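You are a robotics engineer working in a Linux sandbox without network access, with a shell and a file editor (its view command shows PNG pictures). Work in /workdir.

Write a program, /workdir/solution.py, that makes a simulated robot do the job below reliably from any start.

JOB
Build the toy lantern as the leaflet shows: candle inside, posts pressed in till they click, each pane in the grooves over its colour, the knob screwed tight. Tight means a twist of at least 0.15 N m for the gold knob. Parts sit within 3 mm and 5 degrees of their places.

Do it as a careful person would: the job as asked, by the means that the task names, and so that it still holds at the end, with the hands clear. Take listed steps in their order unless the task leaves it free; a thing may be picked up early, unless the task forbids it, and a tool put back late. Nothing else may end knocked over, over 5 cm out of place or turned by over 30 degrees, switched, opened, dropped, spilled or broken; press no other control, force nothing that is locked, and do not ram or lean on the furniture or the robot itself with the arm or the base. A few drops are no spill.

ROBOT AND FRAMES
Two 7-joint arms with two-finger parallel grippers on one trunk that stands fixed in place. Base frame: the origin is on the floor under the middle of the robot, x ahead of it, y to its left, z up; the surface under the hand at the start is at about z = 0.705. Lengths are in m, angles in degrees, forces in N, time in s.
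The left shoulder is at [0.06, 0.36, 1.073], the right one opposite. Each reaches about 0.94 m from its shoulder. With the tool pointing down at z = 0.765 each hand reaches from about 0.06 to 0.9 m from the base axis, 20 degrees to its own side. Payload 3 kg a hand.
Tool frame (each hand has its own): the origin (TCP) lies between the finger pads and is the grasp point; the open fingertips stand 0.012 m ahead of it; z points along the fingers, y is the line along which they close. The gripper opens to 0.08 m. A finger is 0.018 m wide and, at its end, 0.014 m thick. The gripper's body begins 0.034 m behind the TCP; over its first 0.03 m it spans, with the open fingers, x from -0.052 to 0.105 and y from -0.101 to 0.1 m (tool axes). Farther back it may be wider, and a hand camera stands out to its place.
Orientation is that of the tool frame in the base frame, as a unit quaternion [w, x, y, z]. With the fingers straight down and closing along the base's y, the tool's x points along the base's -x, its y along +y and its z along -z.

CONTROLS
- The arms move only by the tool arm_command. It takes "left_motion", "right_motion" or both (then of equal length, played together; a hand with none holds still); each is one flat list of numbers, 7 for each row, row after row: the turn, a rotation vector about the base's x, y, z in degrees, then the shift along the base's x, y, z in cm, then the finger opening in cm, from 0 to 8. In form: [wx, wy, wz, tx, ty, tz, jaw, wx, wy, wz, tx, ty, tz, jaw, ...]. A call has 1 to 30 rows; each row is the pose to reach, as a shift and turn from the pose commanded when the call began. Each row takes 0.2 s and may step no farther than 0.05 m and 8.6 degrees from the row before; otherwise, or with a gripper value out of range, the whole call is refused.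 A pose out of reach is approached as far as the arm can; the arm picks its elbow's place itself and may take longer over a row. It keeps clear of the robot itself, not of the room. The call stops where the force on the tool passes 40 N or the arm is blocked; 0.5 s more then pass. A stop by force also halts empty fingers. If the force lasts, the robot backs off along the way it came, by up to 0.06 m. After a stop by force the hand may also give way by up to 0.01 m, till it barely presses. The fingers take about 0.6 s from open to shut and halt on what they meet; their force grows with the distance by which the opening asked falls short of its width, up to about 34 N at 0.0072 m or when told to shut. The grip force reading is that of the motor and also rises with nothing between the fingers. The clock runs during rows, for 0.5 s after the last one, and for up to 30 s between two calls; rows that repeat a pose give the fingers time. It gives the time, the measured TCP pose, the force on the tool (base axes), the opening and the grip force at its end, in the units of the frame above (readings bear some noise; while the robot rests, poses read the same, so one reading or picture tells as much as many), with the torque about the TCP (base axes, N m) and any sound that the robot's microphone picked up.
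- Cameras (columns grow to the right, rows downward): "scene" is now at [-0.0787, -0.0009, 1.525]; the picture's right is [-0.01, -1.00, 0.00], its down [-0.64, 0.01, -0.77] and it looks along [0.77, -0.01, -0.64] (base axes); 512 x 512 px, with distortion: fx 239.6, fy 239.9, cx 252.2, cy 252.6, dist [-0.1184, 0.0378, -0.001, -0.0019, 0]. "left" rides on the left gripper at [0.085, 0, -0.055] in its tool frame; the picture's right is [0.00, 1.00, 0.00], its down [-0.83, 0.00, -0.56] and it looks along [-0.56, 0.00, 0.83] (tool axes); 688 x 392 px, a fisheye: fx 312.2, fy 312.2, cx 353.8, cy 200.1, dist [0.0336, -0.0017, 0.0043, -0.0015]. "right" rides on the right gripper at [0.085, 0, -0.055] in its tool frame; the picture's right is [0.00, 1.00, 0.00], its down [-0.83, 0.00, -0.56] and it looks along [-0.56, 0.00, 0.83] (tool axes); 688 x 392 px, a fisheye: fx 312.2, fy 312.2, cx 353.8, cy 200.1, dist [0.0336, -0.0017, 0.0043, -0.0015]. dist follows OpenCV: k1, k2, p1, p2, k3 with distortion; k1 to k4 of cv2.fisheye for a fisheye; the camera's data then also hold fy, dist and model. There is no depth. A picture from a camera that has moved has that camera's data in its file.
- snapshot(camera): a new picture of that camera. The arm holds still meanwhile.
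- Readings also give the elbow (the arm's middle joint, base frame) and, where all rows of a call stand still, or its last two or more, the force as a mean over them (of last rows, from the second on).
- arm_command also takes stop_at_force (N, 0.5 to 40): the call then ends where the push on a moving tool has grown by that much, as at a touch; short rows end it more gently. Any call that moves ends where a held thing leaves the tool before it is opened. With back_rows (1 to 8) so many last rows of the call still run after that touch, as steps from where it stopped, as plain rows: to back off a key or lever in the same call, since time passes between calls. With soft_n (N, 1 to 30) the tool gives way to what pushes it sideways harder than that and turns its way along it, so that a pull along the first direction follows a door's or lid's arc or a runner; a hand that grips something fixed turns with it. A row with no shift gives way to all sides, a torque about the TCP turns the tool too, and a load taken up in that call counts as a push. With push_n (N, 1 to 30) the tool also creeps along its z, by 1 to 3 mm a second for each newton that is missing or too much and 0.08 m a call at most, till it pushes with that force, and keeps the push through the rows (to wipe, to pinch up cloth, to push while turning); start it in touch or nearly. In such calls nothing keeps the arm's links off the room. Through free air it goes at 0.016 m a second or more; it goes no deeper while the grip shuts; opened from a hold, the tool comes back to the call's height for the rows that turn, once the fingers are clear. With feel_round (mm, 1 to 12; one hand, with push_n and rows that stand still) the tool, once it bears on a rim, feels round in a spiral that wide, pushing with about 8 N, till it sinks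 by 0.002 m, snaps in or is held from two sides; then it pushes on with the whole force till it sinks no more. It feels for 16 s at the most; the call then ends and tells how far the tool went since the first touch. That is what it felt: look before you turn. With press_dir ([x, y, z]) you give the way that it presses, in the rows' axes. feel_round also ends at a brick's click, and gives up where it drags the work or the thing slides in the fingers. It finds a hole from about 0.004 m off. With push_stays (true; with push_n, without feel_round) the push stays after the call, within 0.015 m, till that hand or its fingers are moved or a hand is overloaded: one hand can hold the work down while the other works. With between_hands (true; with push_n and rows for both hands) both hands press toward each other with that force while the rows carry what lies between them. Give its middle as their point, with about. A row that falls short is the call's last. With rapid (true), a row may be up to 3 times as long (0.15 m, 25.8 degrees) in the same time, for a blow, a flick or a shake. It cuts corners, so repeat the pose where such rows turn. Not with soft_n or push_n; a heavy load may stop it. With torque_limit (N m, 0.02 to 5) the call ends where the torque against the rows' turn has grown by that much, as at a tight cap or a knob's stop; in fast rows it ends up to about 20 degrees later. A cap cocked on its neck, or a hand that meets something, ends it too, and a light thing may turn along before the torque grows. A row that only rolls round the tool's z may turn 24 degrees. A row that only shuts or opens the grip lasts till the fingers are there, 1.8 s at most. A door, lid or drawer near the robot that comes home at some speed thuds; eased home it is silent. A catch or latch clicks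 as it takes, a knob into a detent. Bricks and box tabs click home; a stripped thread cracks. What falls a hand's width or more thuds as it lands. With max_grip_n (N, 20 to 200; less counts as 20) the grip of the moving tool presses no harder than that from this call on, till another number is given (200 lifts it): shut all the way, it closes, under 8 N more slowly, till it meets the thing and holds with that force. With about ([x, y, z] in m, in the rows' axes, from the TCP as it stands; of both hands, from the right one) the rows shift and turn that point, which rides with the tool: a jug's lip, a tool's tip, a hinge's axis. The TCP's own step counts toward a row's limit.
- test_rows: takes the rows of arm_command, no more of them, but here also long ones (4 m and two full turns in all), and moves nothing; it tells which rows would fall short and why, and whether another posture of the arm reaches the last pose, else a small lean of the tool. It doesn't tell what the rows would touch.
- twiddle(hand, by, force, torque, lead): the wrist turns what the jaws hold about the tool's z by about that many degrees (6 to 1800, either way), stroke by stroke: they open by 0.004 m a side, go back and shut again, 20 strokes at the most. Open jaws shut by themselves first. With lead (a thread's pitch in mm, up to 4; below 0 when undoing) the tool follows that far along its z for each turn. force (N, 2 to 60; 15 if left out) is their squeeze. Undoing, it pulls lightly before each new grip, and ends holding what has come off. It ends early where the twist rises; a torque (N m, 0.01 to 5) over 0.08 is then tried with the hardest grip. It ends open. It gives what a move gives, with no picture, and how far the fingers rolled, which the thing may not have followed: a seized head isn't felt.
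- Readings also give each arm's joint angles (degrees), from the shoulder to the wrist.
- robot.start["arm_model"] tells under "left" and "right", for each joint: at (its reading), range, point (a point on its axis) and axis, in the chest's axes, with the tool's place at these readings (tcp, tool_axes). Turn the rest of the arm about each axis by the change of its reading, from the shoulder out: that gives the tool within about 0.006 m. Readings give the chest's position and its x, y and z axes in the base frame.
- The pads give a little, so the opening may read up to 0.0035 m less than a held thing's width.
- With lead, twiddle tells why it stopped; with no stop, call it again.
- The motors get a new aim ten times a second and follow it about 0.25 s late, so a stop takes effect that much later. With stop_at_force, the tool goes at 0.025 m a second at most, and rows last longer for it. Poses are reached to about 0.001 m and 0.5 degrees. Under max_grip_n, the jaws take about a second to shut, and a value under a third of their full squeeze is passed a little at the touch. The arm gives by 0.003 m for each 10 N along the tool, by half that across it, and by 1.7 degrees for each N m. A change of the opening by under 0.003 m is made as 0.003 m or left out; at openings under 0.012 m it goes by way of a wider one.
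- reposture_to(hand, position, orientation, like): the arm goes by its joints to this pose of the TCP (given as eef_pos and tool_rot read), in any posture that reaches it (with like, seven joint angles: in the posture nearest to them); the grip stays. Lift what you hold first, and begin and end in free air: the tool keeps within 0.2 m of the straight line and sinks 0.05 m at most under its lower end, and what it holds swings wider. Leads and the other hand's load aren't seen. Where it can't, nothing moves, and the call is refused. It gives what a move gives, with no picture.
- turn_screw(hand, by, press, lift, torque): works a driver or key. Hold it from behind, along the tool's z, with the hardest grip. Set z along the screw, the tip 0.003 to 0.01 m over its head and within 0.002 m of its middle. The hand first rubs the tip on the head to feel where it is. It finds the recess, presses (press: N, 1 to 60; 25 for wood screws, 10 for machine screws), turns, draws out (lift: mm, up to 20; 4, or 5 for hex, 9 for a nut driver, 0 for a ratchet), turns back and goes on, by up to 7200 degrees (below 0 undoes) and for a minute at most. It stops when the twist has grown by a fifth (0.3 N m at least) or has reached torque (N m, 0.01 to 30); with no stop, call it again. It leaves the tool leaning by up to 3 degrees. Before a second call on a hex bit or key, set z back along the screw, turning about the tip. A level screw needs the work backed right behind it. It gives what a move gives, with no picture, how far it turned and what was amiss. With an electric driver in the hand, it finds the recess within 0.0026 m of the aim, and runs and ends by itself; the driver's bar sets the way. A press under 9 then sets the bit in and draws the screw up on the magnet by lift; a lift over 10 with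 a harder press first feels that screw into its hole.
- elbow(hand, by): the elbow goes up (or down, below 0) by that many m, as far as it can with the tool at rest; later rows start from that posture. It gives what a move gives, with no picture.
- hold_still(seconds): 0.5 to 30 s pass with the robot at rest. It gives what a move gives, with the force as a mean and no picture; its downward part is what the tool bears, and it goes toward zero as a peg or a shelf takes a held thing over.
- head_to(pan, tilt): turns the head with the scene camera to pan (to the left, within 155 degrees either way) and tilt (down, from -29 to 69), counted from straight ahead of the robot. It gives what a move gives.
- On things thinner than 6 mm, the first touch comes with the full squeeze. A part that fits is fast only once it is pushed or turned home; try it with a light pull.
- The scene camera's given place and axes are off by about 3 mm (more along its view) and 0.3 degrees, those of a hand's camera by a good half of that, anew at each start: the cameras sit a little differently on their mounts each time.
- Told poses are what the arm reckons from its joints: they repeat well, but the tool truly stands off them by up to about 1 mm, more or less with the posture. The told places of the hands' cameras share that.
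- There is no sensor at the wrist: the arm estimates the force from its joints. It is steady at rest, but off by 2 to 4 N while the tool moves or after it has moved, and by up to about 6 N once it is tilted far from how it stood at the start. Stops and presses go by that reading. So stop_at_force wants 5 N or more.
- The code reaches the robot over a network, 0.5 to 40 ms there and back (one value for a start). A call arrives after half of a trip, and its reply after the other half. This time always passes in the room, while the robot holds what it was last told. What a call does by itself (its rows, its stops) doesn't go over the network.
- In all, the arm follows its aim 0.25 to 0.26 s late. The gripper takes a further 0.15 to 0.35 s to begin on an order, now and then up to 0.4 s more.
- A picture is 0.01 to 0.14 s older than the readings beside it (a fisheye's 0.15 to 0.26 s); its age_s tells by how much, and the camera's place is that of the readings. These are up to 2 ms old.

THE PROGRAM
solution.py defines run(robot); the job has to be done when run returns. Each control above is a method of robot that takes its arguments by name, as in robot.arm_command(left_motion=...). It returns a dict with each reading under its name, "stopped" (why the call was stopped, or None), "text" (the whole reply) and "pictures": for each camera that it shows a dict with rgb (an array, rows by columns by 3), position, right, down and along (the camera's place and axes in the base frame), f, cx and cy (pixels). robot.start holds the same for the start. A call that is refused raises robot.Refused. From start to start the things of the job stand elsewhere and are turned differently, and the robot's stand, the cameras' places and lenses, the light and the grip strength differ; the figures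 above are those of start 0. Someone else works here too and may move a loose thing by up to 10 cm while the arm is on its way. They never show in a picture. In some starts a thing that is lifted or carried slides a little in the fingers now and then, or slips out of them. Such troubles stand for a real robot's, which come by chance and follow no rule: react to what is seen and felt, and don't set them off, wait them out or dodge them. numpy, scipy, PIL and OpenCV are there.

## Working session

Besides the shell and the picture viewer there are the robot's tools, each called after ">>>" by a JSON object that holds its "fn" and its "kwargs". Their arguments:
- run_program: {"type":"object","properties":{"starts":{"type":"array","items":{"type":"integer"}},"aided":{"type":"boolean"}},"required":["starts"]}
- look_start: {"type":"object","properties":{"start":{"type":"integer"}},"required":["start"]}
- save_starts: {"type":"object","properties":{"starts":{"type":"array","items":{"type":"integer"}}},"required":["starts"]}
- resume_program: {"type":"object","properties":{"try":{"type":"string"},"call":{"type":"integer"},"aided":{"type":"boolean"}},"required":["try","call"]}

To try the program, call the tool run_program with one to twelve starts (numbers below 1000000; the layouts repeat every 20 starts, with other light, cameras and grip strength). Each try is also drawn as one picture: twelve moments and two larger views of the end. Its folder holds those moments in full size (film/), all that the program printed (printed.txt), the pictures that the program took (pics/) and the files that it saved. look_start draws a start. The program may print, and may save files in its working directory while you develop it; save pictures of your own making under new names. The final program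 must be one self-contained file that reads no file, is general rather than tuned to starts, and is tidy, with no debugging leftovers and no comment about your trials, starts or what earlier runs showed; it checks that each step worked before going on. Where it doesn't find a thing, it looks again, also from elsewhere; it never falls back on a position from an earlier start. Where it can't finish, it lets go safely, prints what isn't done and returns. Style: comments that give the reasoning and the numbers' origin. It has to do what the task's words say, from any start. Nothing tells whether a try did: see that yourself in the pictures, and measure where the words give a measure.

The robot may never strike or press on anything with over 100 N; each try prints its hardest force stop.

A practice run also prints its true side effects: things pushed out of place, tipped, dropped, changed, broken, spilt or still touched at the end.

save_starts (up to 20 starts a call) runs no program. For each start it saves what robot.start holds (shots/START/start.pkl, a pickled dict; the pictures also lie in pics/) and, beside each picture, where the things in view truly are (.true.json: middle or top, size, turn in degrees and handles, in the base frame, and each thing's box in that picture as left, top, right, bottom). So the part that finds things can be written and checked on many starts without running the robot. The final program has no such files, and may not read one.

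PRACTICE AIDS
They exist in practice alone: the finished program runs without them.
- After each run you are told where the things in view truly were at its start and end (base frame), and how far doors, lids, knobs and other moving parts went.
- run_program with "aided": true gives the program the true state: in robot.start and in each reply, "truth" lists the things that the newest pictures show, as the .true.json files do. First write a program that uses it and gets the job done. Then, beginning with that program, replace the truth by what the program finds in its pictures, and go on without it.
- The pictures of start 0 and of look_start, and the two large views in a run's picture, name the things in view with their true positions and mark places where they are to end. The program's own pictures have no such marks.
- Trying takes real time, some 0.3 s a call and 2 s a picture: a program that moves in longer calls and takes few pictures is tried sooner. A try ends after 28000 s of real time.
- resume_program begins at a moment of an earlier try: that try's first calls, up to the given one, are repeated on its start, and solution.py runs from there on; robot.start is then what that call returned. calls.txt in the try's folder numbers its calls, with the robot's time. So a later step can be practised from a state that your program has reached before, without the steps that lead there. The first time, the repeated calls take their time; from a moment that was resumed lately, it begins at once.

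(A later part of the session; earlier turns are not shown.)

```bash
cd /workdir; cat src/e_job.py
```

```text
# ---------------------------------------------------------------- the job

SURVEY = ((0.46, 0.12), (0.66, 0.12), (0.66, 0.42), (0.46, 0.42))  # mirrored for the right hand
SURVEY_Z = 1.02  # over the leaflet, the tallest thing within reach
PITCH, TURNS = 1.25 * MM, 6  # the knob's thread: 7.5 mm from where it takes to the seat
TIGHT = 0.15  # N m, as the job asks
SCREW_GRASP = 16 * MM  # high on the knob: fingertips that slide down past its lower edge can catch there
SETTLE = 3  # rows at rest before a picture, which is up to 0.26 s older than the readings
HAND_OVER = 400  # the trouble of passing a part from hand to hand: as much as a lean of 35 degrees
LOW_ELBOW = 1.10  # at about shoulder height the elbow has swung far out, and goes on to sink to the table
SLIDE = 31 * MM  # room kept under a carried part, which may slide down the pads this far before it drops


class Job:
    def __init__(self, robot):
        self.hands = [Hand(robot, "left"), Hand(robot, "right")]
        self.scene = Scene()
        self.turned = 0  # how far the knob has run down its thread, in degrees
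        # A push keeps the light lantern from turning along with the knob (each newton is good for
        # 0.02 N m) but takes from the pads' hold on it, so each try at tightening has another.
        self.pushes = itertools.cycle((12, 9.5, 14))

    # ------------------------------------------------------------ getting about

    def other(self, hand):
        return self.hands[hand is self.hands[0]]

    def cruise(self, hand, tool):
        """The TCP's height at which the hand, turned like this, and its part clear everything."""
        depth = 18 * MM - (hand_points(0.08, 0.08) @ tool[2, :3]).min()
        if hand.holds:
            points = carry(hand.grip, hand.holds.kind.points)
            depth = max(depth, SLIDE + 5 * MM - (points @ tool[2, :3]).min())
        return self.scene.top() + depth

    def fly(self, hand, target, rest=0):
        """Up, across and down, if the arm can. Tells whether it got there."""
        z = max(self.cruise(hand, hand.now), self.cruise(hand, target))
        corners = [at_height(each, z) for each in (hand.now, target) if each[2, 3] < z - MM]
        return hand.reaches(*corners, target) and hand.go(*corners, target, rest=rest)

    def park(self, hand, aside=0.42, height=SURVEY_Z):
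        """Take the hand to its own side. An arm that is stuck, or whose elbow has sagged, goes by its joints."""
        spot = tool_at([0.46, aside * hand.side, height], 0, 15)
        if not self.fly(hand, spot) or hand.elbow[2] < LOW_ELBOW:
            hand.go(at_height(hand.now, height))
            hand.reposture(spot)
        return alike(hand.now, spot, 0.02)

    def travel(self, hand, target, rest=SETTLE):
        """Fly to the target with the other hand out of the way."""
        other = self.other(hand)
        aside = max(0.42, target[1, 3] * other.side + 0.32)
        clear = other.holds or (other.now[1, 3] * other.side > aside - 0.04 and other.now[2, 3] > SURVEY_Z - 0.03)
        if not clear and not self.park(other, aside):
            raise FellShort(other)
        if hand.elbow[2] > LOW_ELBOW and self.fly(hand, target, rest):
            return
        if not (self.park(hand) and self.fly(hand, target, rest)):  # the way may be open from there
            hand.avoid(target)
            raise FellShort(hand)

    # ------------------------------------------------------------ looking

    def pictures(self, hand, tools):
        """A view from each of these poses that the hand can reach."""
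        views = []
        for tool in tools:
            with contextlib.suppress(FellShort):
                self.travel(hand, tool)
                views.append(hand.look())
        return views

    def survey(self, attempt=0):
        """Pictures of the whole table by every empty hand, as (hand, view), each attempt from other places."""
        ahead, aside = ((0, 0), (-0.04, -0.16), (0.06, -0.08))[attempt % 3]
        views = []
        for hand in sorted(self.hands[::-1], key=lambda each: not each.holds):
            if hand.holds:
                self.park(hand)
            else:
                hand.jaw = 0.08
                tools = [tool_at([x + ahead, (y + aside) * hand.side, SURVEY_Z], 0, 15) for x, y in SURVEY]
                views += [(hand, view) for view in self.pictures(hand, tools)]
        return views

    def find_lantern(self):
        """Survey the table, from other places if need be, till the lantern is found."""
        for attempt in range(3):
            views = self.survey(attempt)
            if self.scene.find_lantern([view for _, view in views]):
                return views
        raise GiveUp("the lantern's base is not to be seen")

    def look_again(self, attempt=0):
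        """Find the lantern and the loose parts anew."""
        scene, views = self.scene, [view for _, view in self.survey(attempt)]
        scene.find_lantern(views)
        if attempt % 4 == 0:  # a close look can err too
            scene.disproved.clear()
        scene.find_parts(views)
        for part in [part for part in scene.loose if not on_floor(part.kind, part.place)]:
            if not self.study(part):
                scene.loose.remove(part)
                scene.disproved.append(part)

    def study(self, part):
        """Look closely at a fallen part, from three sides: one picture doesn't tell how high it lies.

        Tells whether it is there."""
        spot = (part.place @ part.kind.middle)[:2, 3]
        hand = min(self.hands, key=lambda each: (bool(each.holds), -each.side * spot[1]))
        height = self.cruise(hand, tool_at(UP, 0)) + 15 * MM
        views = self.pictures(hand, [hand.eased(tool_at([*spot, height], yaw * hand.side)) for yaw in (-80, -20, 40)])
        place, share = refine(part.kind, part.place, views, self.scene.near(part.place, but=part))
        if len(views) > 1 and share > 0.45:
            part.place = place
        return share > 0.45

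    def begin(self):
        """Find the base, measure on it how each camera sits, then find the parts."""
        views = self.find_lantern()
        for hand in self.hands[::-1]:
            for _ in range(3):
                close = self.pictures(hand, [tool_at(self.scene.base[:3, 3] + 0.14 * UP, yaw * hand.side)
                                             for yaw in (0, 45, -45)])
                base, share = calibrate(hand, close, self.scene.base) if len(close) > 1 else (None, 0)
                if share > 0.7:
                    self.scene.base = base
                    break
                hand.mount = np.zeros(6)
                views = self.find_lantern()
            else:
                raise GiveUp("the cameras could not be checked on the base")
        for hand, view in views:
            view.set_mount(hand.mount)
        views = [view for _, view in views]
        for attempt in (1, 2, None):
            if self.scene.find_parts(views) or attempt is None:
                break
            views += [view for _, view in self.survey(attempt)]
        self.scene.find_leaflet(views)
        self.scene.remember(views)

    def see_lantern(self, view, shape, shift, others=()):
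        """Update the lantern's pose from a picture. Tells whether it is there."""
        scene = self.scene
        guess = pose([*scene.base[:2, 3], BASE_Z], turn(z=yaw_of(scene.base)))
        base, share = fit(shape, guess, [view], (shift, shift, 1, 0.1, 0.1, shift / 2),
                          (12, 6, 3, 2) if shift > 2 else (4, 2), others)
        if share > 0.45:  # it stands on the table: a fit that rises further has followed a roof that is off its pins
            scene.base = at_height(base, min(base[2, 3], BASE_Z + 1.5 * MM))
        return share > 0.45

    def see_grip(self, hand, view):
        """Check how the part lies in the fingers, held upright: its weight may have drawn it down the pads."""
        part, others = hand.holds.part, self.scene.near(hand.now)
        frame = pose(view.tool[:3, 3], turn(z=hand.yaw(view.tool)))  # y along the closing line, z up
        shape = moved(part.kind.shape, inverse(frame) @ view.tool @ hand.grip)
        if part.kind is POST:  # its top, close under the gripper's body, is needed to tell how it has swung
            del view.hand[0]
        if part.kind in PANES:  # seen edge on, it shows only how it leans sideways
            found, _ = fit(shape, frame, [view], (0.3, 0.2, 0.4, 0.3, 0.2, 0.5), (4, 2), others)
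        else:
            spread = np.array([1.2, 0.4, 1, 0.3, 0.5, part.kind.period > 0])
            found, share = fit(shape, frame, [view], spread, (6, 3, 2), others)
            swings = part.kind is POST or not part.upright()  # one is long, the other was carried askew
            spread += [3 * swings, 0, 5, 0, 5 * swings, 0]
            slid, slid_share = fit(shape, frame, [view], spread, (24, 12, 6, 3, 2), others)
            if slid_share > share + 0.04:
                found = slid
        hand.grip = inverse(view.tool) @ found @ inverse(frame) @ view.tool @ hand.grip

    # ------------------------------------------------------------ picking

    def fetch(self, kind, place):
        """Take a part of this kind out of its rack or off the table, and return the hand that holds it."""
        misses = 0
        for attempt in range(12):
            parts = [part for part in self.scene.loose if part.kind is kind]
            hand, grasp = self.choose_grasp(parts, place)
            planned = grasp and grasp.tool()
            with contextlib.suppress(FellShort):  # the next choice avoids that pose
                movable = [part for part in parts if not (part.upright() and kind in (POST, *PANES))]  # not in a rack
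                if movable and (not grasp or misses >= 2):
                    print(f"The {kind.name} can't be gripped where it is: trying to draw it clear.")
                    misses = 0
                    self.drag_clear(movable[attempt % len(movable)], place)
                elif grasp and self.sight(hand, grasp):
                    if not alike(planned, grasp.tool(), 12 * MM, 10) or \
                            trouble(hand, grasp.tool(), grasp, self.scene.relief(grasp.part)) >= TOO_MUCH:
                        continue  # it stands otherwise than it seemed to from afar
                    if not self.grip(hand, grasp):
                        misses += 1
                    elif holder := self.lift(hand, place):
                        return holder
                print(f"Looking for the {kind.name} again.")
                self.look_again(attempt)
        raise GiveUp(f"no {kind.name} could be found and picked up")

    def lift(self, hand, place):
        """Raise the part just gripped. Returns the hand that then holds it upright, or None if it was set down."""
        grasp = hand.holds
        self.scene.loose.remove(grasp.part)
        hand.rise(24 * MM)
        if not grasp.handed_on:
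            return hand
        if not grasp.only_moved and (taker := self.hand_on(hand, place)):
            return taker
        grasp.part.place = self.spare_place(hand)
        self.put_back(hand)
        return None

    def drag_clear(self, part, place):
        """Press on a part that the fingers can't get round, and draw it to where they can."""
        scene = self.scene
        relief = scene.relief(part)
        choices = [(trouble(hand, press.tool(), press, relief) + hand.intruding(press.tool()) + 4 * abs(press.along) / MM,
                    hand, press) for hand in self.hands for press in part.presses()]
        cost, hand, press = min(choices, key=lambda each: each[0])
        if cost >= TOO_MUCH or not self.sight(hand, press):
            return
        scene.loose.remove(part)
        spot, cloud = press.spot(), part.cloud()
        # A post that meets something with one end swings round under the fingers, and goes on.
        middle = cloud[np.linalg.norm(cloud - spot, axis=1) < 28 * MM]
        for points in (cloud, middle) if part.kind is POST else (cloud,):
            ways = relief.open_ways(points, carry(press.tool(), hand_points(press.width, press.opening)))
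            ends = [part.drawn_by(way, relief) for way in ways if scene.on_table(spot + way, spot)]
            if grasp := self.choose_grasp(ends, place)[1]:
                break
        if ends:
            # Where no pull is enough, it goes toward the robot: there is most room on that side.
            end, start = grasp.part if grasp else min(ends, key=lambda each: each.place[0, 3]), hand.now[2, 3]
            hand.sink(shifted(press.tool(), -5 * MM * UP))
            hand.drag(((end.place - part.place) @ part.kind.middle)[:3, 3] * [1, 1, 0])
            hand.go(at_height(hand.now, start), step=8 * MM)

    def choose_seat(self, hand, grasp, grip, place, relief):
        """Of the part's turns that look alike in its place, the one easiest for the hand, after its trouble."""
        kind = grasp.kind
        liked = hand.middle + 110 if kind is KNOB else None  # with room for a first stroke
        seats = [place @ pose(rotation=turn(z=yaw)) for yaw in range(0, 360, kind.period or 15)]
        tools = [shifted(self.scene.base @ each @ inverse(grip), kind.short * UP) for each in seats]
        return min(((trouble(hand, tool, grasp, relief, liked), each) for tool, each in zip(tools, seats)),
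                   key=lambda each: each[0])

    def choose_grasp(self, parts, place):
        """The empty hand and its grasp on one of the parts that are easiest, both where that is and where it goes.

        Both are None if there is no room for the fingers round any of the parts."""
        at_lantern, at_seat = self.scene.relief(), {}
        busy = [(box(None, *each), hand.now) for hand in self.hands if hand.holds for each in hand_boxes(hand.width, hand.width)]

        def seat_trouble(hand, grasp):
            if grasp.handed_on:  # where the other hand can't get to the seat, this one can still bring the part nearer
                from_above = Grasp(Part(grasp.kind, pose()), 0, 0, grasp.kind.grasp)
                return HAND_OVER + min(seat_trouble(self.other(hand), from_above), 3 * HAND_OVER)
            return self.choose_seat(hand, grasp, inverse(grasp.tool()) @ grasp.part.place, place, at_lantern)[0]

        choices = [(TOO_MUCH, None, None)]
        for part in parts:
            relief = self.scene.relief(part, busy)
            for hand, grasp in itertools.product([hand for hand in self.hands if not hand.holds], part.grasps()):
                tool, key = grasp.tool(), (hand, part.upright(), grasp.lean, grasp.height)
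                if key not in at_seat:
                    at_seat[key] = seat_trouble(hand, grasp)
                choices.append((trouble(hand, tool, grasp, relief) + hand.intruding(tool) + at_seat[key]
                                + HAND_OVER * (grasp.shallow + 2 * grasp.only_moved), hand, grasp))
        return min(choices, key=lambda each: each[0])[1:]

    def sight(self, hand, grasp):
< truncated lines 275-393 >
        self.scene.loose.append(part)

    def let_go(self, hand):
        """Open in two steps, so as not to flick the part, and draw the fingers off it."""
        grasp, hand.holds = hand.holds, None
        hand.set_jaw(min(hand.width + 5 * MM, 0.08))
        hand.set_jaw(grasp.opening)
        hand.rise(max(grasp.kind.top - grasp.kind.grasp, 0) + 22 * MM, rest=SETTLE)

    # ------------------------------------------------------------ putting in

    def aim(self, hand, place):
        """Bring the part over its seat, measuring the lantern and the grip on the way.

        Returns the tool's pose with the part seated, or None if it can't get there as it is held."""
        kind, scene = hand.holds.kind, self.scene
        broad = kind is ROOF  # it hides what lies under it, so it is held aside at first
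        for _ in range(5):
            cost, chosen = self.choose_seat(hand, hand.holds, hand.grip, place, scene.relief())
            if cost == np.inf:
                break

            def seated():
                return scene.base @ chosen @ inverse(hand.grip)

            high = backed(seated(), self.cruise(hand, seated()))
            aside = high[:3, 1] * np.sign(-high[:3, 1] @ hand.outward(high))
            views = self.pictures(hand, [hand.eased(shifted(high, 0.16 * broad * aside))])
            if not views:
                hand.avoid(high)
                continue
            self.see_grip(hand, views[0])
            if not self.see_lantern(views[0], scene.lantern, 6, hand.load()):
                self.find_lantern()
                continue
            hover = shifted(seated(), (kind.entry + SLIDE) * UP)
            above = at_height(hover, max(hover[2, 3], hand.now[2, 3]))
            if not (hand.reaches(above, seated()) and hand.go(above, hover, rest=SETTLE)):
                hand.avoid(hover)
                continue
            view = hand.look()
            self.see_grip(hand, view)
            if broad or self.see_lantern(view, scene.lantern, 2, hand.load()):
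                return seated()
        return None

    def enter(self, hand, seated):
        """Start the part into its hole or grooves or onto the rod, feeling for it if it is blocked."""
        kind, rim = hand.holds.kind, seated[2, 3] + hand.holds.kind.entry
        hand.clicked, self.turned = False, 0
        over = at_height(seated, rim + 2.5 * MM)
        # The joints settle up to 0.5 mm off, so the aim is mended just over the rim.
        free = hand.sink(over, 8, rest=2) and (apart(hand.now, over) < 0.4 * MM or hand.sink(over, rest=2))
        if free:
            hand.sink(at_height(seated, rim - min(kind.entry + 3 * MM, 14 * MM)))
        touch = hand.now[2, 3]
        if touch > rim + 6 * MM:  # it has slid in the fingers, and feeling round would only twist it there
            return False
        # The knob's thread stops it 3.5 mm down the rod, too little to tell without feeling round.
        entered = max(rim - {KNOB: 2, POST: 6}.get(kind, 3) * MM, touch - 2.8 * MM)
        if (touch > entered or kind is KNOB) and not hand.clicked:
            hand.play([hand.now] * 3, push_n=8, feel_round=3)
        return hand.clicked or hand.now[2, 3] <= entered

    def press_home(self, hand, seated):
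        """Take a part that has entered the rest of the way down. Tells whether it may be let go."""
        kind = hand.holds.kind
        if kind is KNOB:
            self.start_thread(hand, seated)
            return True
        end = seated[2, 3] + (kind.short or -3 * MM)
        if hand.now[2, 3] > end + 5 * MM and not hand.clicked:
            hand.sink(at_height(hand.now, end), 8)
        if kind is POST:
            for force in (12, 20, 30):
                if not hand.clicked:
                    hand.play([hand.now] * 8, push_n=force)
            return hand.clicked
        if hand.now[2, 3] > end + 5 * MM:
            hand.play([hand.now] * 10, push_n=10)
        return kind not in PANES or hand.now[2, 3] < end + kind.entry / 2  # else it may have missed a groove

    def holds_fast(self, hand, seated):
        """Draw the part back by 6 mm. If the lantern comes along with a post, or the roof with the knob,
        the part is in after all and is set down again."""
        kind, scene = hand.holds.kind, self.scene
        if kind is KNOB:
            self.start_thread(hand, seated)
        start = hand.now
        hand.unload()
        hand.go(shifted(start, 6 * MM * UP), step=4 * MM, rest=SETTLE)
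        if kind not in (POST, KNOB):
            return False
        shape = scene.lantern if kind is POST else moved(ROOF.shape, seat(0, 0, 100))
        found, share = fit(shape, shifted(scene.base, 3 * MM * UP), [hand.look()], (2, 2, 4, 1, 1, 15), others=hand.load())
        if (found @ inverse(scene.base) @ start)[2, 3] - start[2, 3] < 3 * MM and share > 0.4:
            return False
        hand.sink(shifted(start, -2 * MM * UP))
        return True

    def put_in(self, hand, place):
        """Some tries at getting the part home. If it won't go, it is put back to be taken anew.

        A post's foot finds its socket only from within its bevel, 1.5 mm. Farther off it sticks and the post
        swings between the pads, so the later tries aim a little farther from the camera, and nearer.
        A pane has one try: it is seen edge on, so that a swing can't be measured and mended."""
        for aside in {POST: (0, 1.5, -1.5), RED_PANE: (0,), YELLOW_PANE: (0,)}.get(hand.holds.kind, (0, 0)):
            seated = self.aim(hand, place)
            if seated is None:
                hand.avoid(hand.holds.tool(), 0.01)
                break
            seated = shifted(seated, aside * MM * np.cross(seated[:3, 1], UP))
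            if (self.enter(hand, seated) and self.press_home(hand, seated)) or self.holds_fast(hand, seated):
                return True
        self.put_back(hand)
        return False

    def take_again(self, kind, place):
        """Grip, with the tool upright, a part that stands at this place in the lantern but isn't home."""
        scene = self.scene
        part, relief = Part(kind, scene.base @ place), scene.relief()
        hand, grasp = min(((hand, grasp) for hand in self.hands for grasp in part.grasps() if grasp.lean == 0),
                          key=lambda each: trouble(each[0], each[1].tool(), each[1], relief))
        hand.jaw = grasp.opening
        self.travel(hand, at_height(grasp.tool(), part.heights().max() + 32 * MM))
        self.see_lantern(hand.look(), scene.lantern + moved(kind.shape, place), 3)
        part.place = scene.base @ place
        if not self.grip(hand, grasp):
            raise Slipped(hand)
        return hand

    # ------------------------------------------------------------ the knob

    def start_thread(self, hand, seated):
        """Centre the knob on the rod and give it a first 40 degrees."""
        hand.go(at_height(seated, hand.now[2, 3]), push_n=6)
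        self.turned -= hand.roll(-40, 8, push_n=6)

    def screw(self, hand):
        """Run the knob down its thread in strokes of the wrist, and tighten it. Tells whether it is tight."""
        seated = np.array([*hand.now[:2, 3], BASE_Z + STEPS[-1][1][2, 3] + SCREW_GRASP])
        hand.twists.clear()  # their zero drifts with the arm's posture
        while (free := TURNS * 360 - 25 - self.turned) > 5:
            if hand.stroke() < 35:
                self.regrip(hand, seated)
            self.turned += max(-hand.roll(-min(hand.stroke(), free), push_n=6), 5)
        while len(hand.twists) < 30:  # too few to tell that zero
            self.regrip(hand, seated)
        tight = self.tighten(hand, seated, np.median(hand.twists), next(self.pushes))
        hand.play([pose(hand.now[:3, 3], turn(z=3) @ hand.now[:3, :3])] * 6, push_n=6)  # take the strain off
        hand.unload()
        return tight

    def regrip(self, hand, seated):
        """Open, turn the wrist back as far as it goes and take the knob again."""
        middle = seated + max(TURNS - self.turned / 360, 0) * PITCH * UP
        hand.unload()
        knob, hand.holds = hand.holds, None
        hand.set_jaw(knob.opening)
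        hand.go(tool_at(middle + 3 * MM * UP, hand.yaw(hand.now)))
        hand.roll(hand.middle + SWING - hand.yaw(hand.now))
        hand.go(tool_at(middle, hand.middle + SWING))
        hand.holds = knob
        hand.set_jaw(0)

    def tighten(self, hand, seated, zero, push):
        """Turn on in steps of 15 degrees till the knob resists, then of 2. Tells whether it held against TIGHT.

        Each move shifts the twist's reading by chance, by some 0.085 N m, so the mean of eight or more
        must pass TIGHT by twice its own scatter. After 30 small steps the pads or the lantern are only
        slipping, which would walk the knob out of the fingers."""
        twists = []
        while self.turned < (TURNS + 2.5) * 360 and len(twists) < 30:
            if hand.now[2, 3] < seated[2] - 2 * MM or (hand.stroke() < 80 and not twists):  # the pads have slid down
                if twists:
                    break
                self.regrip(hand, seated)
            step = 2 if twists else 15
            hand.play([pose(hand.now[:3, 3], turn(z=-step * share) @ hand.now[:3, :3]) for share in (0.5, 1, 1)], push_n=push)
            self.turned += step
            twists.append(hand.twists[-1] - zero)
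            if np.mean(twists) < 0.6 * TIGHT:  # it still runs freely
                twists = []
            if self.turned > TURNS * 360 + 35 and \
                    any(np.mean(twists[-n:]) > TIGHT + 2 * 0.085 / n ** 0.5 for n in range(8, len(twists) + 1)):
                return True
        return False

    # ------------------------------------------------------------ checking

    def inspect(self, hand, kind, place):
        """How high the part stands over its seat, or None if it isn't there, seen from up to three sides."""
        scene = self.scene
        seat_now = scene.base @ place
        x, y = (seat_now - scene.base)[:2, 3]
        # A pane has been seen edge on so far: it is looked at from across the lantern.
        yaws = np.degrees(np.arctan2(y, x)) + np.array([-40, 40]) if kind in PANES else hand.middle + np.array([0, 90])
        height = max(seat_now[2, 3] + kind.top + 42 * MM, self.cruise(hand, tool_at(UP, 0)))
        liked = (hand.yaw(hand.now) + hand.middle) / 2
        tools = sorted((tool_at([*seat_now[:2, 3], height], yaw) for yaw in yaws), key=lambda each: abs(hand.yaw(each) - liked))
        for tool in [None] * bool(kind not in PANES and apart(hand.now, seat_now) < 30 * MM) + tools:
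            for view in [hand.look()] if tool is None else self.pictures(hand, [tool]):
                self.see_lantern(view, scene.lantern + moved(kind.shape, place), 3)
                want, fits = scene.base @ place, []
                for gap in np.arange(0, kind.entry + MM, 7 * MM):
                    if not fits or fits[0][1] < 0.8:
                        fits.append(fit(kind.shape, shifted(want, gap * UP), [view], (0.5, 0.5, 3, 0.3, 0.3, 0.3),
                                        others=scene.near(want)))
                found, share = max(fits, key=lambda each: each[1] + 0.1 * (each is fits[0]))
                if share > 0.5 and apart(found, want) < 3 * MM:
                    return found[2, 3] - want[2, 3]
        return 0.0 if kind is POST and hand.clicked else None  # the click tells enough

    def trace(self, hand, kind, place):
        """How high the part that the hand let go or lost stands over its seat, or None if it is elsewhere."""
        scene = self.scene
        near = apart(hand.now, scene.base @ place) < 30 * MM  # else it can't have dropped into its place
        gap = self.inspect(hand, kind, place) if near else None
        if gap is None:
            print(f"The {kind.name} is not seen in its place: looking for it.")
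            self.look_again()
            if near and scene.lacks(kind):  # it may be the lantern that has shifted
                gap = self.inspect(hand, kind, place)
        return gap

    def work_on(self, hand, place, gap, spiral):
        """Press or screw on a part that was taken again so high over its seat. Tells whether that ended well."""
        if hand.holds.kind is KNOB:
            self.turned = min(self.turned, (TURNS + 1.5 - gap / PITCH) * 360)  # the gap is known to 1.5 turns
            return self.screw(hand)
        hand.clicked = False
        hand.play([hand.now] * 3, push_n=10, feel_round=spiral)
        self.press_home(hand, self.scene.base @ place @ inverse(hand.grip))
        hand.unload()
        return True

    def build_in(self):
        """Fetch the next part, put it into its place and work on it, till it is seen to sit there."""
        gap, spirals = None, [3, 6, 9]
        for _ in range(9):
            try:
                if gap is None:
                    kind, place = self.scene.next_step()
                    hand = self.fetch(kind, place)
                    if not self.put_in(hand, place):
                        continue
                    # A leaning hand can't screw: it lets go, and the knob is taken again.
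                    done = kind is not KNOB or (tilt_of(hand.now) > 178 and self.screw(hand))
                else:
                    hand = self.take_again(kind, shifted(place, max(gap, 0) * UP))
                    done = self.work_on(hand, place, gap, spirals.pop(0))
                self.let_go(hand)
            except Slipped as slip:
                print(f"The {kind.name} slipped out of the fingers.")
                hand, done = slip.args[0], kind not in (POST, KNOB)
                hand.clicked = False
                hand.set_jaw(min(kind.width + 18 * MM, 0.08))
            gap = self.trace(hand, kind, place)
            if gap is not None and done and gap < 2.5 * MM:
                self.scene.add(kind, place)
                return
            if gap is not None and (not spirals or (kind is KNOB and done)):
                break
        if gap is None:
            raise GiveUp(f"the {kind.name} doesn't stay in the fingers or won't go into its place")
        raise GiveUp(f"the {kind.name} is in its place, but " + ("won't go home" if done else "doesn't prove tight"))

    def build(self):
        self.begin()
        while self.scene.todo:
            self.build_in()

    def clear_away(self):
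        """Put down what is still held, and take both hands away."""
        for hand in self.hands:
            with contextlib.suppress(FellShort, Slipped):
                if hand.holds:
                    self.put_back(hand)
            self.park(hand)


def run(robot):
    job = Job(robot)
    try:
        job.build()
        print("The lantern is built and its knob is tight.")
    except (GiveUp, robot.Refused) as reason:
        missing = ", ".join(kind.name for kind, _ in job.scene.todo)
        print(f"Not finished: {reason}. Not built in: {missing}.")
    job.clear_away()
```

```bash
cd /workdir; sed -n 268,400p src/e_job.py
```

```text
                if key not in at_seat:
                    at_seat[key] = seat_trouble(hand, grasp)
                choices.append((trouble(hand, tool, grasp, relief) + hand.intruding(tool) + at_seat[key]
                                + HAND_OVER * (grasp.shallow + 2 * grasp.only_moved), hand, grasp))
        return min(choices, key=lambda each: each[0])[1:]

    def sight(self, hand, grasp):
        """Look at the part from aside, then from just over it till two looks agree. False if it is gone.

        A fallen part has been studied already: the hand only goes over it."""
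        part, kind, tool = grasp.part, grasp.kind, grasp.tool()
        hand.jaw, standing = grasp.opening, on_floor(kind, part.place)
        if standing and kind is not POST:  # a post shows its turn best face on
            tool = pose(tool[:3, 3], turn(z=np.copysign(35, hand.middle - hand.yaw(tool))) @ tool[:3, :3])
        self.travel(hand, hand.eased(backed(tool, self.cruise(hand, tool) + 15 * MM)))
        if not standing:
            self.hover(hand, grasp)
            return True
        views = []
        for _ in range(4):
            before, others = part.place, self.scene.near(part.place, but=part)
            views = [*views[-1:], hand.look()]
            found, _ = refine(kind, before, views, others)
            standing = on_floor(kind, found)
            _, share = fit(kind.shape, found, views[-1:], slack(kind, 0.7, 1, standing), (3, 2), others)
            if share < (0.5 if standing else 0.7):  # a fit that was free to tilt finds something anywhere
                return False
            part.place = found
            if len(views) > 1 and alike(before, found, 5.5 * MM, 6):
                return True
            self.hover(hand, grasp)
        return False

    def hover(self, hand, grasp):
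        """Bring the hand over the part, with the fingertips 15 mm clear of it."""
        over = drawn(grasp.tool(), grasp.part.heights().max() + 27 * MM)
        above = at_height(over, max(hand.now[2, 3], over[2, 3]))
        if not (hand.reaches(above, over, grasp.tool()) and hand.go(above) and hand.sink(over, 12, rest=SETTLE)):
            hand.avoid(over)
            raise FellShort(hand)

    def grip(self, hand, grasp):
        """Sink onto the part under the hand and shut the fingers. False if they miss it."""
        tool, start = grasp.tool(), hand.now[2, 3]
        hand.go(drawn(tool, start - 5 * MM), rest=1)
        # With little to take hold of, the fingers go on till they touch the table or a rim.
        hand.sink(drawn(tool, tool[2, 3] - 5 * MM * (grasp.by_edges or grasp.shallow)), 8, rest=1)
        if hand.now[2, 3] < tool[2, 3] + 3 * MM:
            hand.set_jaw(0)
        if hand.jaw > 0 or abs(hand.width - grasp.width) > 3 * MM:
            hand.set_jaw(grasp.opening)
            hand.go(drawn(hand.now, start), step=0.01)
            for each, yaw in itertools.product(self.hands, (0, 180)):  # the next try closes along another line
                each.avoid(tool @ pose(rotation=turn(z=yaw)), 0.01)
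            return False
        # The pads centre the part between them and turn its flats their way.
        held = inverse(hand.now) @ grasp.part.place
        nominal = inverse(tool) @ grasp.part.place
        swing = turn_of(held[:3, :3] @ nominal[:3, :3].T)[1]
        slide = (held @ inverse(nominal))[:3, 3] * [1, 0, 1]
        hand.holds, hand.grip = grasp, pose(slide, turn(y=swing)) @ nominal
        return True

    def hand_on(self, giver, place):
        """Hold a toppled part upright before the robot, and take it from above with the other hand.

        Returns that hand, or None if it didn't get the part."""
        kind, toppled = giver.holds.kind, giver.holds.part
        if giver.grip[0, 2] > 0:  # a pane's end that is nearer the camera becomes its foot
            giver.grip, toppled.place = upended(kind, giver.grip), upended(kind, toppled.place)
        level = pose([0.55, 0, 0], giver.grip[:3, :3].T)  # both arms reach there with room at their joints
        level = pose(level[:3, 3], turn(z=-110 * giver.side - giver.yaw(level)) @ level[:3, :3])
        with contextlib.suppress(FellShort):
            self.travel(giver, at_height(level, self.cruise(giver, level)))
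            part = Part(kind, giver.now @ giver.grip)
            taker, grasp = self.choose_grasp([part], place)
            if not grasp:
                return None
            taker.jaw = grasp.opening
            over = at_height(grasp.tool(), part.heights().max() + 32 * MM)
            aside = pose(over[:3, 3] + 30 * MM * UP, turn(z=-30 * taker.side * (kind in PANES)) @ over[:3, :3])
            self.park(taker, height=aside[2, 3])
            views = self.pictures(taker, [aside, over])
            # The giver's pads hold it square, but it may have swung or slid between them.
            closing = np.abs(giver.grip[1, :3])
            part.place, share = fit(kind.shape, part.place, views, (*(3 - 2 * closing), *(0.3 + 2.7 * closing)),
                                    others=placed(fingers(giver.width), giver.now))
            if len(views) == 2 and share > 0.4 and self.grip(taker, grasp):
                opening, giver.holds = giver.holds.opening, None
                giver.set_jaw(opening)
                giver.go(giver.now @ pose(-0.08 * UP), step=0.02)
                part.place = self.spare_place(taker)
                return taker
            taker.rise(0.06)
        return None

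    def spare_place(self, hand):
        """A clear place near the lantern where this hand can set its part down, and both can take it from above.

        A round part is let go with the tool leaning 50 degrees. Being wider than tall, one that lay on its side
        then tips onto its foot; one that lay head down at least onto its side."""
        scene, part, relief = self.scene, hand.holds.part, self.scene.relief()
        turns = [part.place] if part.kind.period else [tool_at(UP, yaw, 50) @ hand.grip for yaw in range(0, 360, 30)]

        def awkwardness(spot, place):
            middle = (place @ part.kind.middle)[:3, 3]
            place = shifted(place, [*(spot - middle)[:2], TRAY_Z + 2 * MM - Part(part.kind, place).heights().min()])
            tool = place @ inverse(hand.grip)
            turned = tool_at(tool[:3, 3], hand.yaw(tool) + 180)
            other_way = sum(min(trouble(each, turned, hand.holds, relief), TOO_MUCH) for each in self.hands)
            return (not scene.on_table(spot, scene.base[:3, 3]), relief.room(carry(place, part.kind.points)) != 16,
                    trouble(hand, tool, hand.holds, relief) + other_way), place

        spots = [scene.base[:3, 3] + radius * turn(z=yaw)[:, 0] for radius in (0.16, 0.22, 0.28) for yaw in range(0, 360, 15)]
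        return min(itertools.starmap(awkwardness, itertools.product(spots, turns)), key=lambda each: each[0])[1]

    def put_back(self, hand):
        """Set the part down where it was taken, or at its spare place, so that it can be taken anew."""
        part = hand.holds.part
        print(f"The {part.kind.name} is set down again.")
        self.travel(hand, shifted(part.place @ inverse(hand.grip), (SLIDE + 20 * MM) * UP))
        if part.kind is POST and part.upright():  # its hole in the rack has to be found like a socket
            self.see_grip(hand, hand.look())
            self.enter(hand, part.place @ inverse(hand.grip))
        hand.sink(shifted(part.place @ inverse(hand.grip), -2 * MM * UP), 8)
        self.let_go(hand)
        self.scene.loose.append(part)

    def let_go(self, hand):
        """Open in two steps, so as not to flick the part, and draw the fingers off it."""
        grasp, hand.holds = hand.holds, None
        hand.set_jaw(min(hand.width + 5 * MM, 0.08))
        hand.set_jaw(grasp.opening)
```

```bash
cd /workdir; cat src/c_hand.py
```

```text
# ---------------------------------------------------------------- moving

class Slipped(Exception):
    """The part is no longer in the fingers of the hand that is named."""


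class GiveUp(Exception):
    """The job can't be finished; the message says why."""


class FellShort(GiveUp):
    """The arm could not get to where it was sent."""

    def __init__(self, hand):
        super().__init__(f"the {hand.name} arm can't get to where it is needed")


# How far from the shoulder, seen from above, the wrist is at ease. Nearer, the elbow folds up to
# its stop (at 0.30 m) when the wrist passes shoulder height; at 0.80 m the arm is straight.
NEAREST, FARTHEST, STRETCHED = 0.345, 0.765, 0.80
SWING = 145  # degrees that the tool is turned to either side of its middle yaw; the last joint allows 164
TOO_MUCH = 5000  # trouble, as counted further down, that rules a grasp out


class Hand:
    """One arm with its gripper and camera. Poses are the tool's, in the base frame."""

    def __init__(self, robot, name):
        self.robot, self.name = robot, name
        self.side = 1 if name == "left" else -1
        self.middle = -75 * self.side  # the yaw in the middle of the last joint's range
        self.mount = np.zeros(6)  # how the camera truly sits against its told place
        self.jaw = 0.08
        self.holds = None  # the grasp on the part in the fingers
        self.grip = None  # that part's pose in the tool frame
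        self.clicked = False  # whether a click was heard since this was last cleared
        self.avoided = []  # poses that didn't work out, each with the distance to keep from it
        self.twists = []  # the readings of the torque about the vertical
        self.usual = list(robot.start[name + "_joint angles"])  # elbow up
        self.take_in(robot.start)

    def take_in(self, reply):
        w, x, y, z = reply[self.name + "_tool_rot"]
        self.now = pose(reply[self.name + "_eef_pos"], Rotation.from_quat([x, y, z, w]).as_matrix())
        self.force = np.array(reply[self.name + "_ft_force"])
        self.twists.append(reply[self.name + "_torque"][2])
        self.width = reply[self.name + "_grip_width"]
        self.elbow = np.array(reply[self.name + "_elbow"])
        self.halted = bool(reply.get("stopped")) or "out of reach" in reply["text"]
        self.listen(reply)
        if self.holds and self.width < self.holds.width / 3:
            self.holds = None
            raise Slipped(self)

    def listen(self, reply):
        self.clicked |= "snap" in reply["text"] or "click" in reply["text"]

    def avoid(self, tool, distance=0.12):
        """Note a pose that was out of reach or blocked, so that others are preferred to it."""
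        self.avoided.append((tool, distance))

    def load(self):
        """The pieces of the part in the fingers, as (piece, pose)."""
        return placed(self.holds.kind.shape, self.now @ self.grip) if self.holds else []

    def yaw(self, tool):
        """The tool's turn about the vertical (0: camera toward the robot), without a jump
        within the last joint's range."""
        closing = tool[:3, 1]
        return self.middle + wrap(np.degrees(np.arctan2(-closing[0], closing[1])) - self.middle)

    def stroke(self):
        """How many degrees the tool can still turn clockwise, seen from above."""
        return self.yaw(self.now) - self.middle + SWING

    def outward(self, tool, shoulder=1):
        """From the own shoulder (-1: the other) to the wrist, 0.21 m behind the TCP, seen from above."""
        return (carry(tool, -0.21 * UP) - [0.06, 0.36 * self.side * shoulder, 0]) * [1, 1, 0]

    def intruding(self, tool):
        """The trouble of working on the other hand's side, which may well reach the same part."""
        inward = -self.side * tool[1, 3]
        return 200 * (inward > 0.03) + 100 * inward

    def eased(self, tool, least=NEAREST, most=FARTHEST):
        """The pose, shifted toward the shoulder or away from it as far as the arm needs."""
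        outward = self.outward(tool)
        distance = np.linalg.norm(outward)
        return shifted(tool, unit(outward) * (np.clip(distance, least, most) - distance))

    def motion(self, poses):
        """These poses as the rows of a call. A turn runs on past 180 degrees without a jump."""
        rows, last = [], np.zeros(3)
        for each in poses:
            short = turn_of(each[:3, :3] @ self.now[:3, :3].T)
            last = min(short, short - 360 * unit(short), key=lambda way: np.linalg.norm(way - last))
            rows += [*last, *(100 * (each[:3, 3] - self.now[:3, 3])), 100 * self.jaw]
        return {self.name + "_motion": [round(float(value), 4) for value in rows]}

    def play(self, poses, **options):
        """One arm_command through these poses, a row each. Pushes go straight down."""
        if "push_n" in options and tilt_of(self.now) < 178:
            options["press_dir"] = [0, 0, -1]
        self.take_in(self.robot.arm_command(**self.motion(poses), **options))

    def line(self, start, end, step):
        """Poses from start to end, at most step and 8 degrees apart: straight, but round the shoulder."""
        swing = self.yaw(end) - self.yaw(start)
        lean = turn_of((turn(z=swing) @ start[:3, :3]).T @ end[:3, :3])
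        least = min(NEAREST, *np.linalg.norm([self.outward(start), self.outward(end)], axis=1))
        for count in itertools.count(int((abs(swing) + np.linalg.norm(lean)) / 8) + 1):
            poses = [pose(start[:3, 3] + s * (end - start)[:3, 3], turn(z=s * swing) @ start[:3, :3] @ turn(*(s * lean)))
                     for s in np.linspace(0, 1, count + 1)]
            poses = [self.eased(each, least, np.inf) for each in poses]
            if np.linalg.norm(np.diff(poses, axis=0)[:, :3, 3], axis=1).max() <= step or count > 100:
                return poses[1:]

    def path(self, targets, step=0.04):
        return [each for start, end in zip((self.now, *targets), targets) for each in self.line(start, end, step)]

    def reaches(self, *targets):
        """Whether the arm can go through the targets, asked without moving."""
        poses = self.path(targets)
        poses = poses[::-((len(poses) + 29) // 30)][::-1]  # a test takes 30 rows too, but longer ones
        return "fall short" not in self.robot.test_rows(**self.motion(poses))["text"]

    def reposture(self, tool):
        """By the joints to this pose in free air, with the elbow up."""
        x, y, z, w = Rotation.from_matrix(tool[:3, :3]).as_quat()
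        with contextlib.suppress(self.robot.Refused):
            self.take_in(self.robot.reposture_to(hand=self.name, position=tool[:3, 3].tolist(),
                                                 orientation=[w, x, y, z], like=self.usual))

    def go(self, *targets, step=0.04, rest=0, **options):
        """Through the targets, then so many rows at rest. Tells whether the tool got there."""
        poses = self.path(targets, step) + [targets[-1]] * rest
        # A call takes 30 rows, and its turns must stay well under 180 degrees.
        for chunk in np.array_split(np.array(poses), (len(poses) + 19) // 20):
            self.play(chunk, **options)
            if self.halted:
                return False
        return True

    def rise(self, height, **options):
        return self.go(shifted(self.now, height * UP), step=8 * MM, **options)

    def unload(self):
        """Take back a push, which leaves the arm's aim 0.55 mm deeper for each newton."""
        self.rise(MM + max(self.force[2], 0) * 0.55 * MM)

    def sink(self, target, force=5, **options):
        """Down to the target, slowly, unless the tool touches something. Tells whether it got there."""
        return self.go(target, step=(2 if force <= 5 else 5) * MM, stop_at_force=force, **options)

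    def drag(self, way):
        """Draw along what the tool rests on, in short pulls: fingers that slide off it would take the tray along."""
        self.play([self.now] * 3, push_n=7)
        level, count = self.now[2, 3], int(np.linalg.norm(way) / (12 * MM)) + 1
        for _ in range(count):
            if not self.go(shifted(self.now, way / count), step=3 * MM, push_n=7) or self.now[2, 3] < level - 2 * MM:
                break

    def roll(self, degrees, step=23, **options):
        """Turn about the vertical on the spot. Returns how far the tool really turned."""
        start, left = self.yaw(self.now), degrees
        while abs(left) > 0.5:
            part = np.clip(left, -25 * step, 25 * step).clip(-160, 160)
            shares = np.arange(1, np.ceil(abs(part) / step) + 1) / np.ceil(abs(part) / step)
            left -= part
            self.play([pose(self.now[:3, 3], turn(z=s * part) @ self.now[:3, :3]) for s in shares], **options)
            if self.halted:
                break
        return self.yaw(self.now) - start

    def set_jaw(self, opening):
        self.jaw = opening
        self.play([self.now])

    def look(self):
        reply = self.robot.snapshot(camera=self.name)
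        self.listen(reply)
        view = View(reply["pictures"][self.name], self.width, self.mount)
        self.now = view.tool  # told ten times finer than in the readings
        return view


def tool_at(position, yaw, lean=0):
    """The tool pointing down, or leaning about its closing line (above 0: away from its camera)."""
    return pose(position, turn(z=yaw) @ turn(y=lean) @ DOWN)


def at_height(tool, z):
    return shifted(tool, (z - tool[2, 3]) * UP)


def backed(tool, z):
    """The tool drawn back along its own axis to this height, so that it keeps its target in view.

    The way is at most 30 degrees off the vertical: a flatter one would take the wrist far aside."""
    x, y, rise = -tool[:3, 2]
    rise = max(rise, np.hypot(x, y) / np.tan(np.radians(30)))
    return shifted(tool, np.array([x, y, rise]) * (z - tool[2, 3]) / rise)


def drawn(tool, z):
    """The tool at this height, moved as steeply as it can be while a part slides between its fingers."""
    way = UP - tool[2, 1] * tool[:3, 1]
    return shifted(tool, way * (z - tool[2, 3]) / way[2])


def calibrate(hand, views, base):
    """Find how the hand's camera really sits, from views of the base with the tool turned.

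    The cameras sit about 2 mm and 0.2 degrees off; the base lies level on the table."""
    edges = []
    for view in views:
        place, _ = fit(BASE.shape, base, [view], (10, 10, 5, 1, 1, 5))
        found = match_edges(view, BASE.shape, place, 2, ())
        edges.append(found[found[:, 7] > 0])
    base = pose([*base[:2, 3], BASE_Z], turn(z=yaw_of(base)))

    def residuals(x):
        return np.concatenate([misses(view, each, base @ nudge(x[:6]), view.told @ nudge(x[6:]))
                               for view, each in zip(views, edges)])

    x = np.zeros(12)
    spread = np.array([10 * MM, 10 * MM, 0.7 * MM, 0.1, 0.1, 5, 2 * MM, 2 * MM, 2 * MM, 0.2, 0.2, 0.2])
    for scale in (5, 1, 0.5):
        x = robust_solve(residuals, x, spread, scale)
    hand.mount = x[6:]
    return base @ nudge(x[:6]), np.mean(np.abs(residuals(x)) < 1)


# ---------------------------------------------------------------- keeping clear

def hand_boxes(shut, opened):
    """Gripper, its motor, camera, wrist, and the fingers on their way between two openings, as x, y and z
    ranges in mm (tool frame)."""
    boxes = [((-32, 32), (-102, 102), (-70, -34)), ((-54, -20), (-19, 19), (-85, -44)),
             ((30, 113), (-16, 16), (-85, -48)), ((-50, 50), (-50, 50), (-130, -110)),
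             ((-88, 88), (-88, 88), (-190, -180))]
    inner, outer = shut / MM / 2, opened / MM / 2
    for side in (-1, 1):
        boxes += [((-10, 10), (side * inner, side * (outer + 14)), (-10, 12)),
                  ((-12, 12), (side * inner, side * (outer + 27)), (-34, -10))]
    return boxes


@functools.cache
def hand_points(shut, opened):
    """Points 7 mm apart throughout those boxes."""
    return MM * np.concatenate([np.stack(np.meshgrid(*[np.linspace(a, b, int(abs(b - a) / 7) + 2) for a, b in each]),
                                         axis=-1).reshape(-1, 3) for each in hand_boxes(shut, opened)])


class Relief:
    """How high things stand on the table, in 2 mm cells."""

    corner, last = np.array([0.1, -0.9]), np.array([500, 900])  # to x = 1.1 and y = 0.9, as far as a hand can get

    def __init__(self, things):
        self.heights = np.full(self.last[::-1] + 1, TABLE_Z, np.float32)
        for piece, place in things:
            points = carry(place, piece.points)
            cells = self.cells(points)
            first = cells.min(axis=0)
            covered = cv2.fillConvexPoly(np.zeros(np.ptp(cells, axis=0)[::-1] + 1, np.uint8), cv2.convexHull(cells - first), 1)
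            rows, columns = (np.argwhere(covered) + first[::-1]).T
            faces = piece.faces @ inverse(place)
            faces = faces[faces[:, 2] > 0.2]  # those that look upward; steeper ones count as walls
            tops = -((np.column_stack([columns, rows]) * 2 * MM + self.corner) @ faces[:, :2].T + faces[:, 3]) / faces[:, 2]
            self.heights[rows, columns] = np.maximum(self.heights[rows, columns], tops.min(axis=1, initial=points[:, 2].max()))
        self.grown = {}

    def cells(self, points):
        return ((points[:, :2] - self.corner) / (2 * MM)).round().clip(0, self.last).astype(np.int32)

    def touched(self, points, margin):
        """Which points would touch something if they were off sideways by so many mm."""
        if margin not in self.grown:
            disc = cv2.getStructuringElement(cv2.MORPH_ELLIPSE, (margin + 1, margin + 1))
            self.grown[margin] = cv2.dilate(self.heights, disc)
        columns, rows = self.cells(points).T
        return points[:, 2] < self.grown[margin][rows, columns] + 1.5 * MM

    def room(self, points):
        """How many mm (up to 16) the points may be off sideways and still clear everything, or None."""
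        return next((margin for margin in (16, 10, 6, 2, 0) if not self.touched(points, margin).any()), None)

    def bearing(self, points):
        """The height of the highest things under these points if those would bear their middle, else None."""
        cells = self.cells(points)
        heights = self.heights[cells[:, 1], cells[:, 0]]
        support = cv2.convexHull(cells[heights > heights.max() - 2 * MM])
        return heights.max() if cv2.pointPolygonTest(support, cells.mean(axis=0), True) > 2 else None

    def open_ways(self, part, hand):
        """The level shifts, up to 0.12 m, on which the points of a part and of the hand on it meet nothing new.

        Of the part only the leading edge counts: one that lies aslant rides up on what passes under that edge."""
        sides = ConvexHull(part[:, :2]).equations
        points = np.concatenate([part + 3 * MM * UP, hand])
        points = points[~self.touched(points, 0)]
        for yaw in range(0, 360, 15):
            ahead = turn(z=yaw)[:, 0]
            leading = ((points + 8 * MM * ahead)[:, :2] @ sides[:, :2].T + sides[:, 2]).max(axis=1) > 0
            exposed = points[leading | (points[:, 2] > part[:, 2].max())]
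            for length in range(3, 121, 3):
                if self.touched(exposed + length * MM * ahead, 0).any():
                    break
                if length in (6, 9, 12, 15, 21, 30, 42, 60, 84, 120):
                    yield length * MM * ahead


def trouble(hand, tool, grasp, relief, liked=None):
    """How awkward it is to sink to this pose from above, in degrees of wrist turn.

    Best is a pose with room round it, within easy reach, upright and near the yaw liked (else with
    the camera toward the robot)."""
    yaw = hand.yaw(tool)
    own, other = (np.linalg.norm(hand.outward(tool, shoulder)) for shoulder in (1, -1))
    room = relief.room(carry(tool, hand_points(grasp.width, grasp.opening)))
    crowding = {16: 0, 10: 60, 6: 160, 2: 400, 0: TOO_MUCH, None: np.inf}[room]
    strain = abs(yaw - (hand.middle / 3 if liked is None else liked)) + 1000 * (abs(yaw - hand.middle) > 150)
    reach = 25 * max(NEAREST - min(own, other), own - FARTHEST, 0) / MM + TOO_MUCH * (own > STRETCHED)
    failed = any(alike(raised(tool, each[2, 3]), each, distance, 40)
                 for each, distance in hand.avoided for raised in (at_height, backed))
    lean = 180 - tilt_of(tool)
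    return crowding + strain + reach + 10 * lean + lean ** 2 / 20 + 2000 * failed
```

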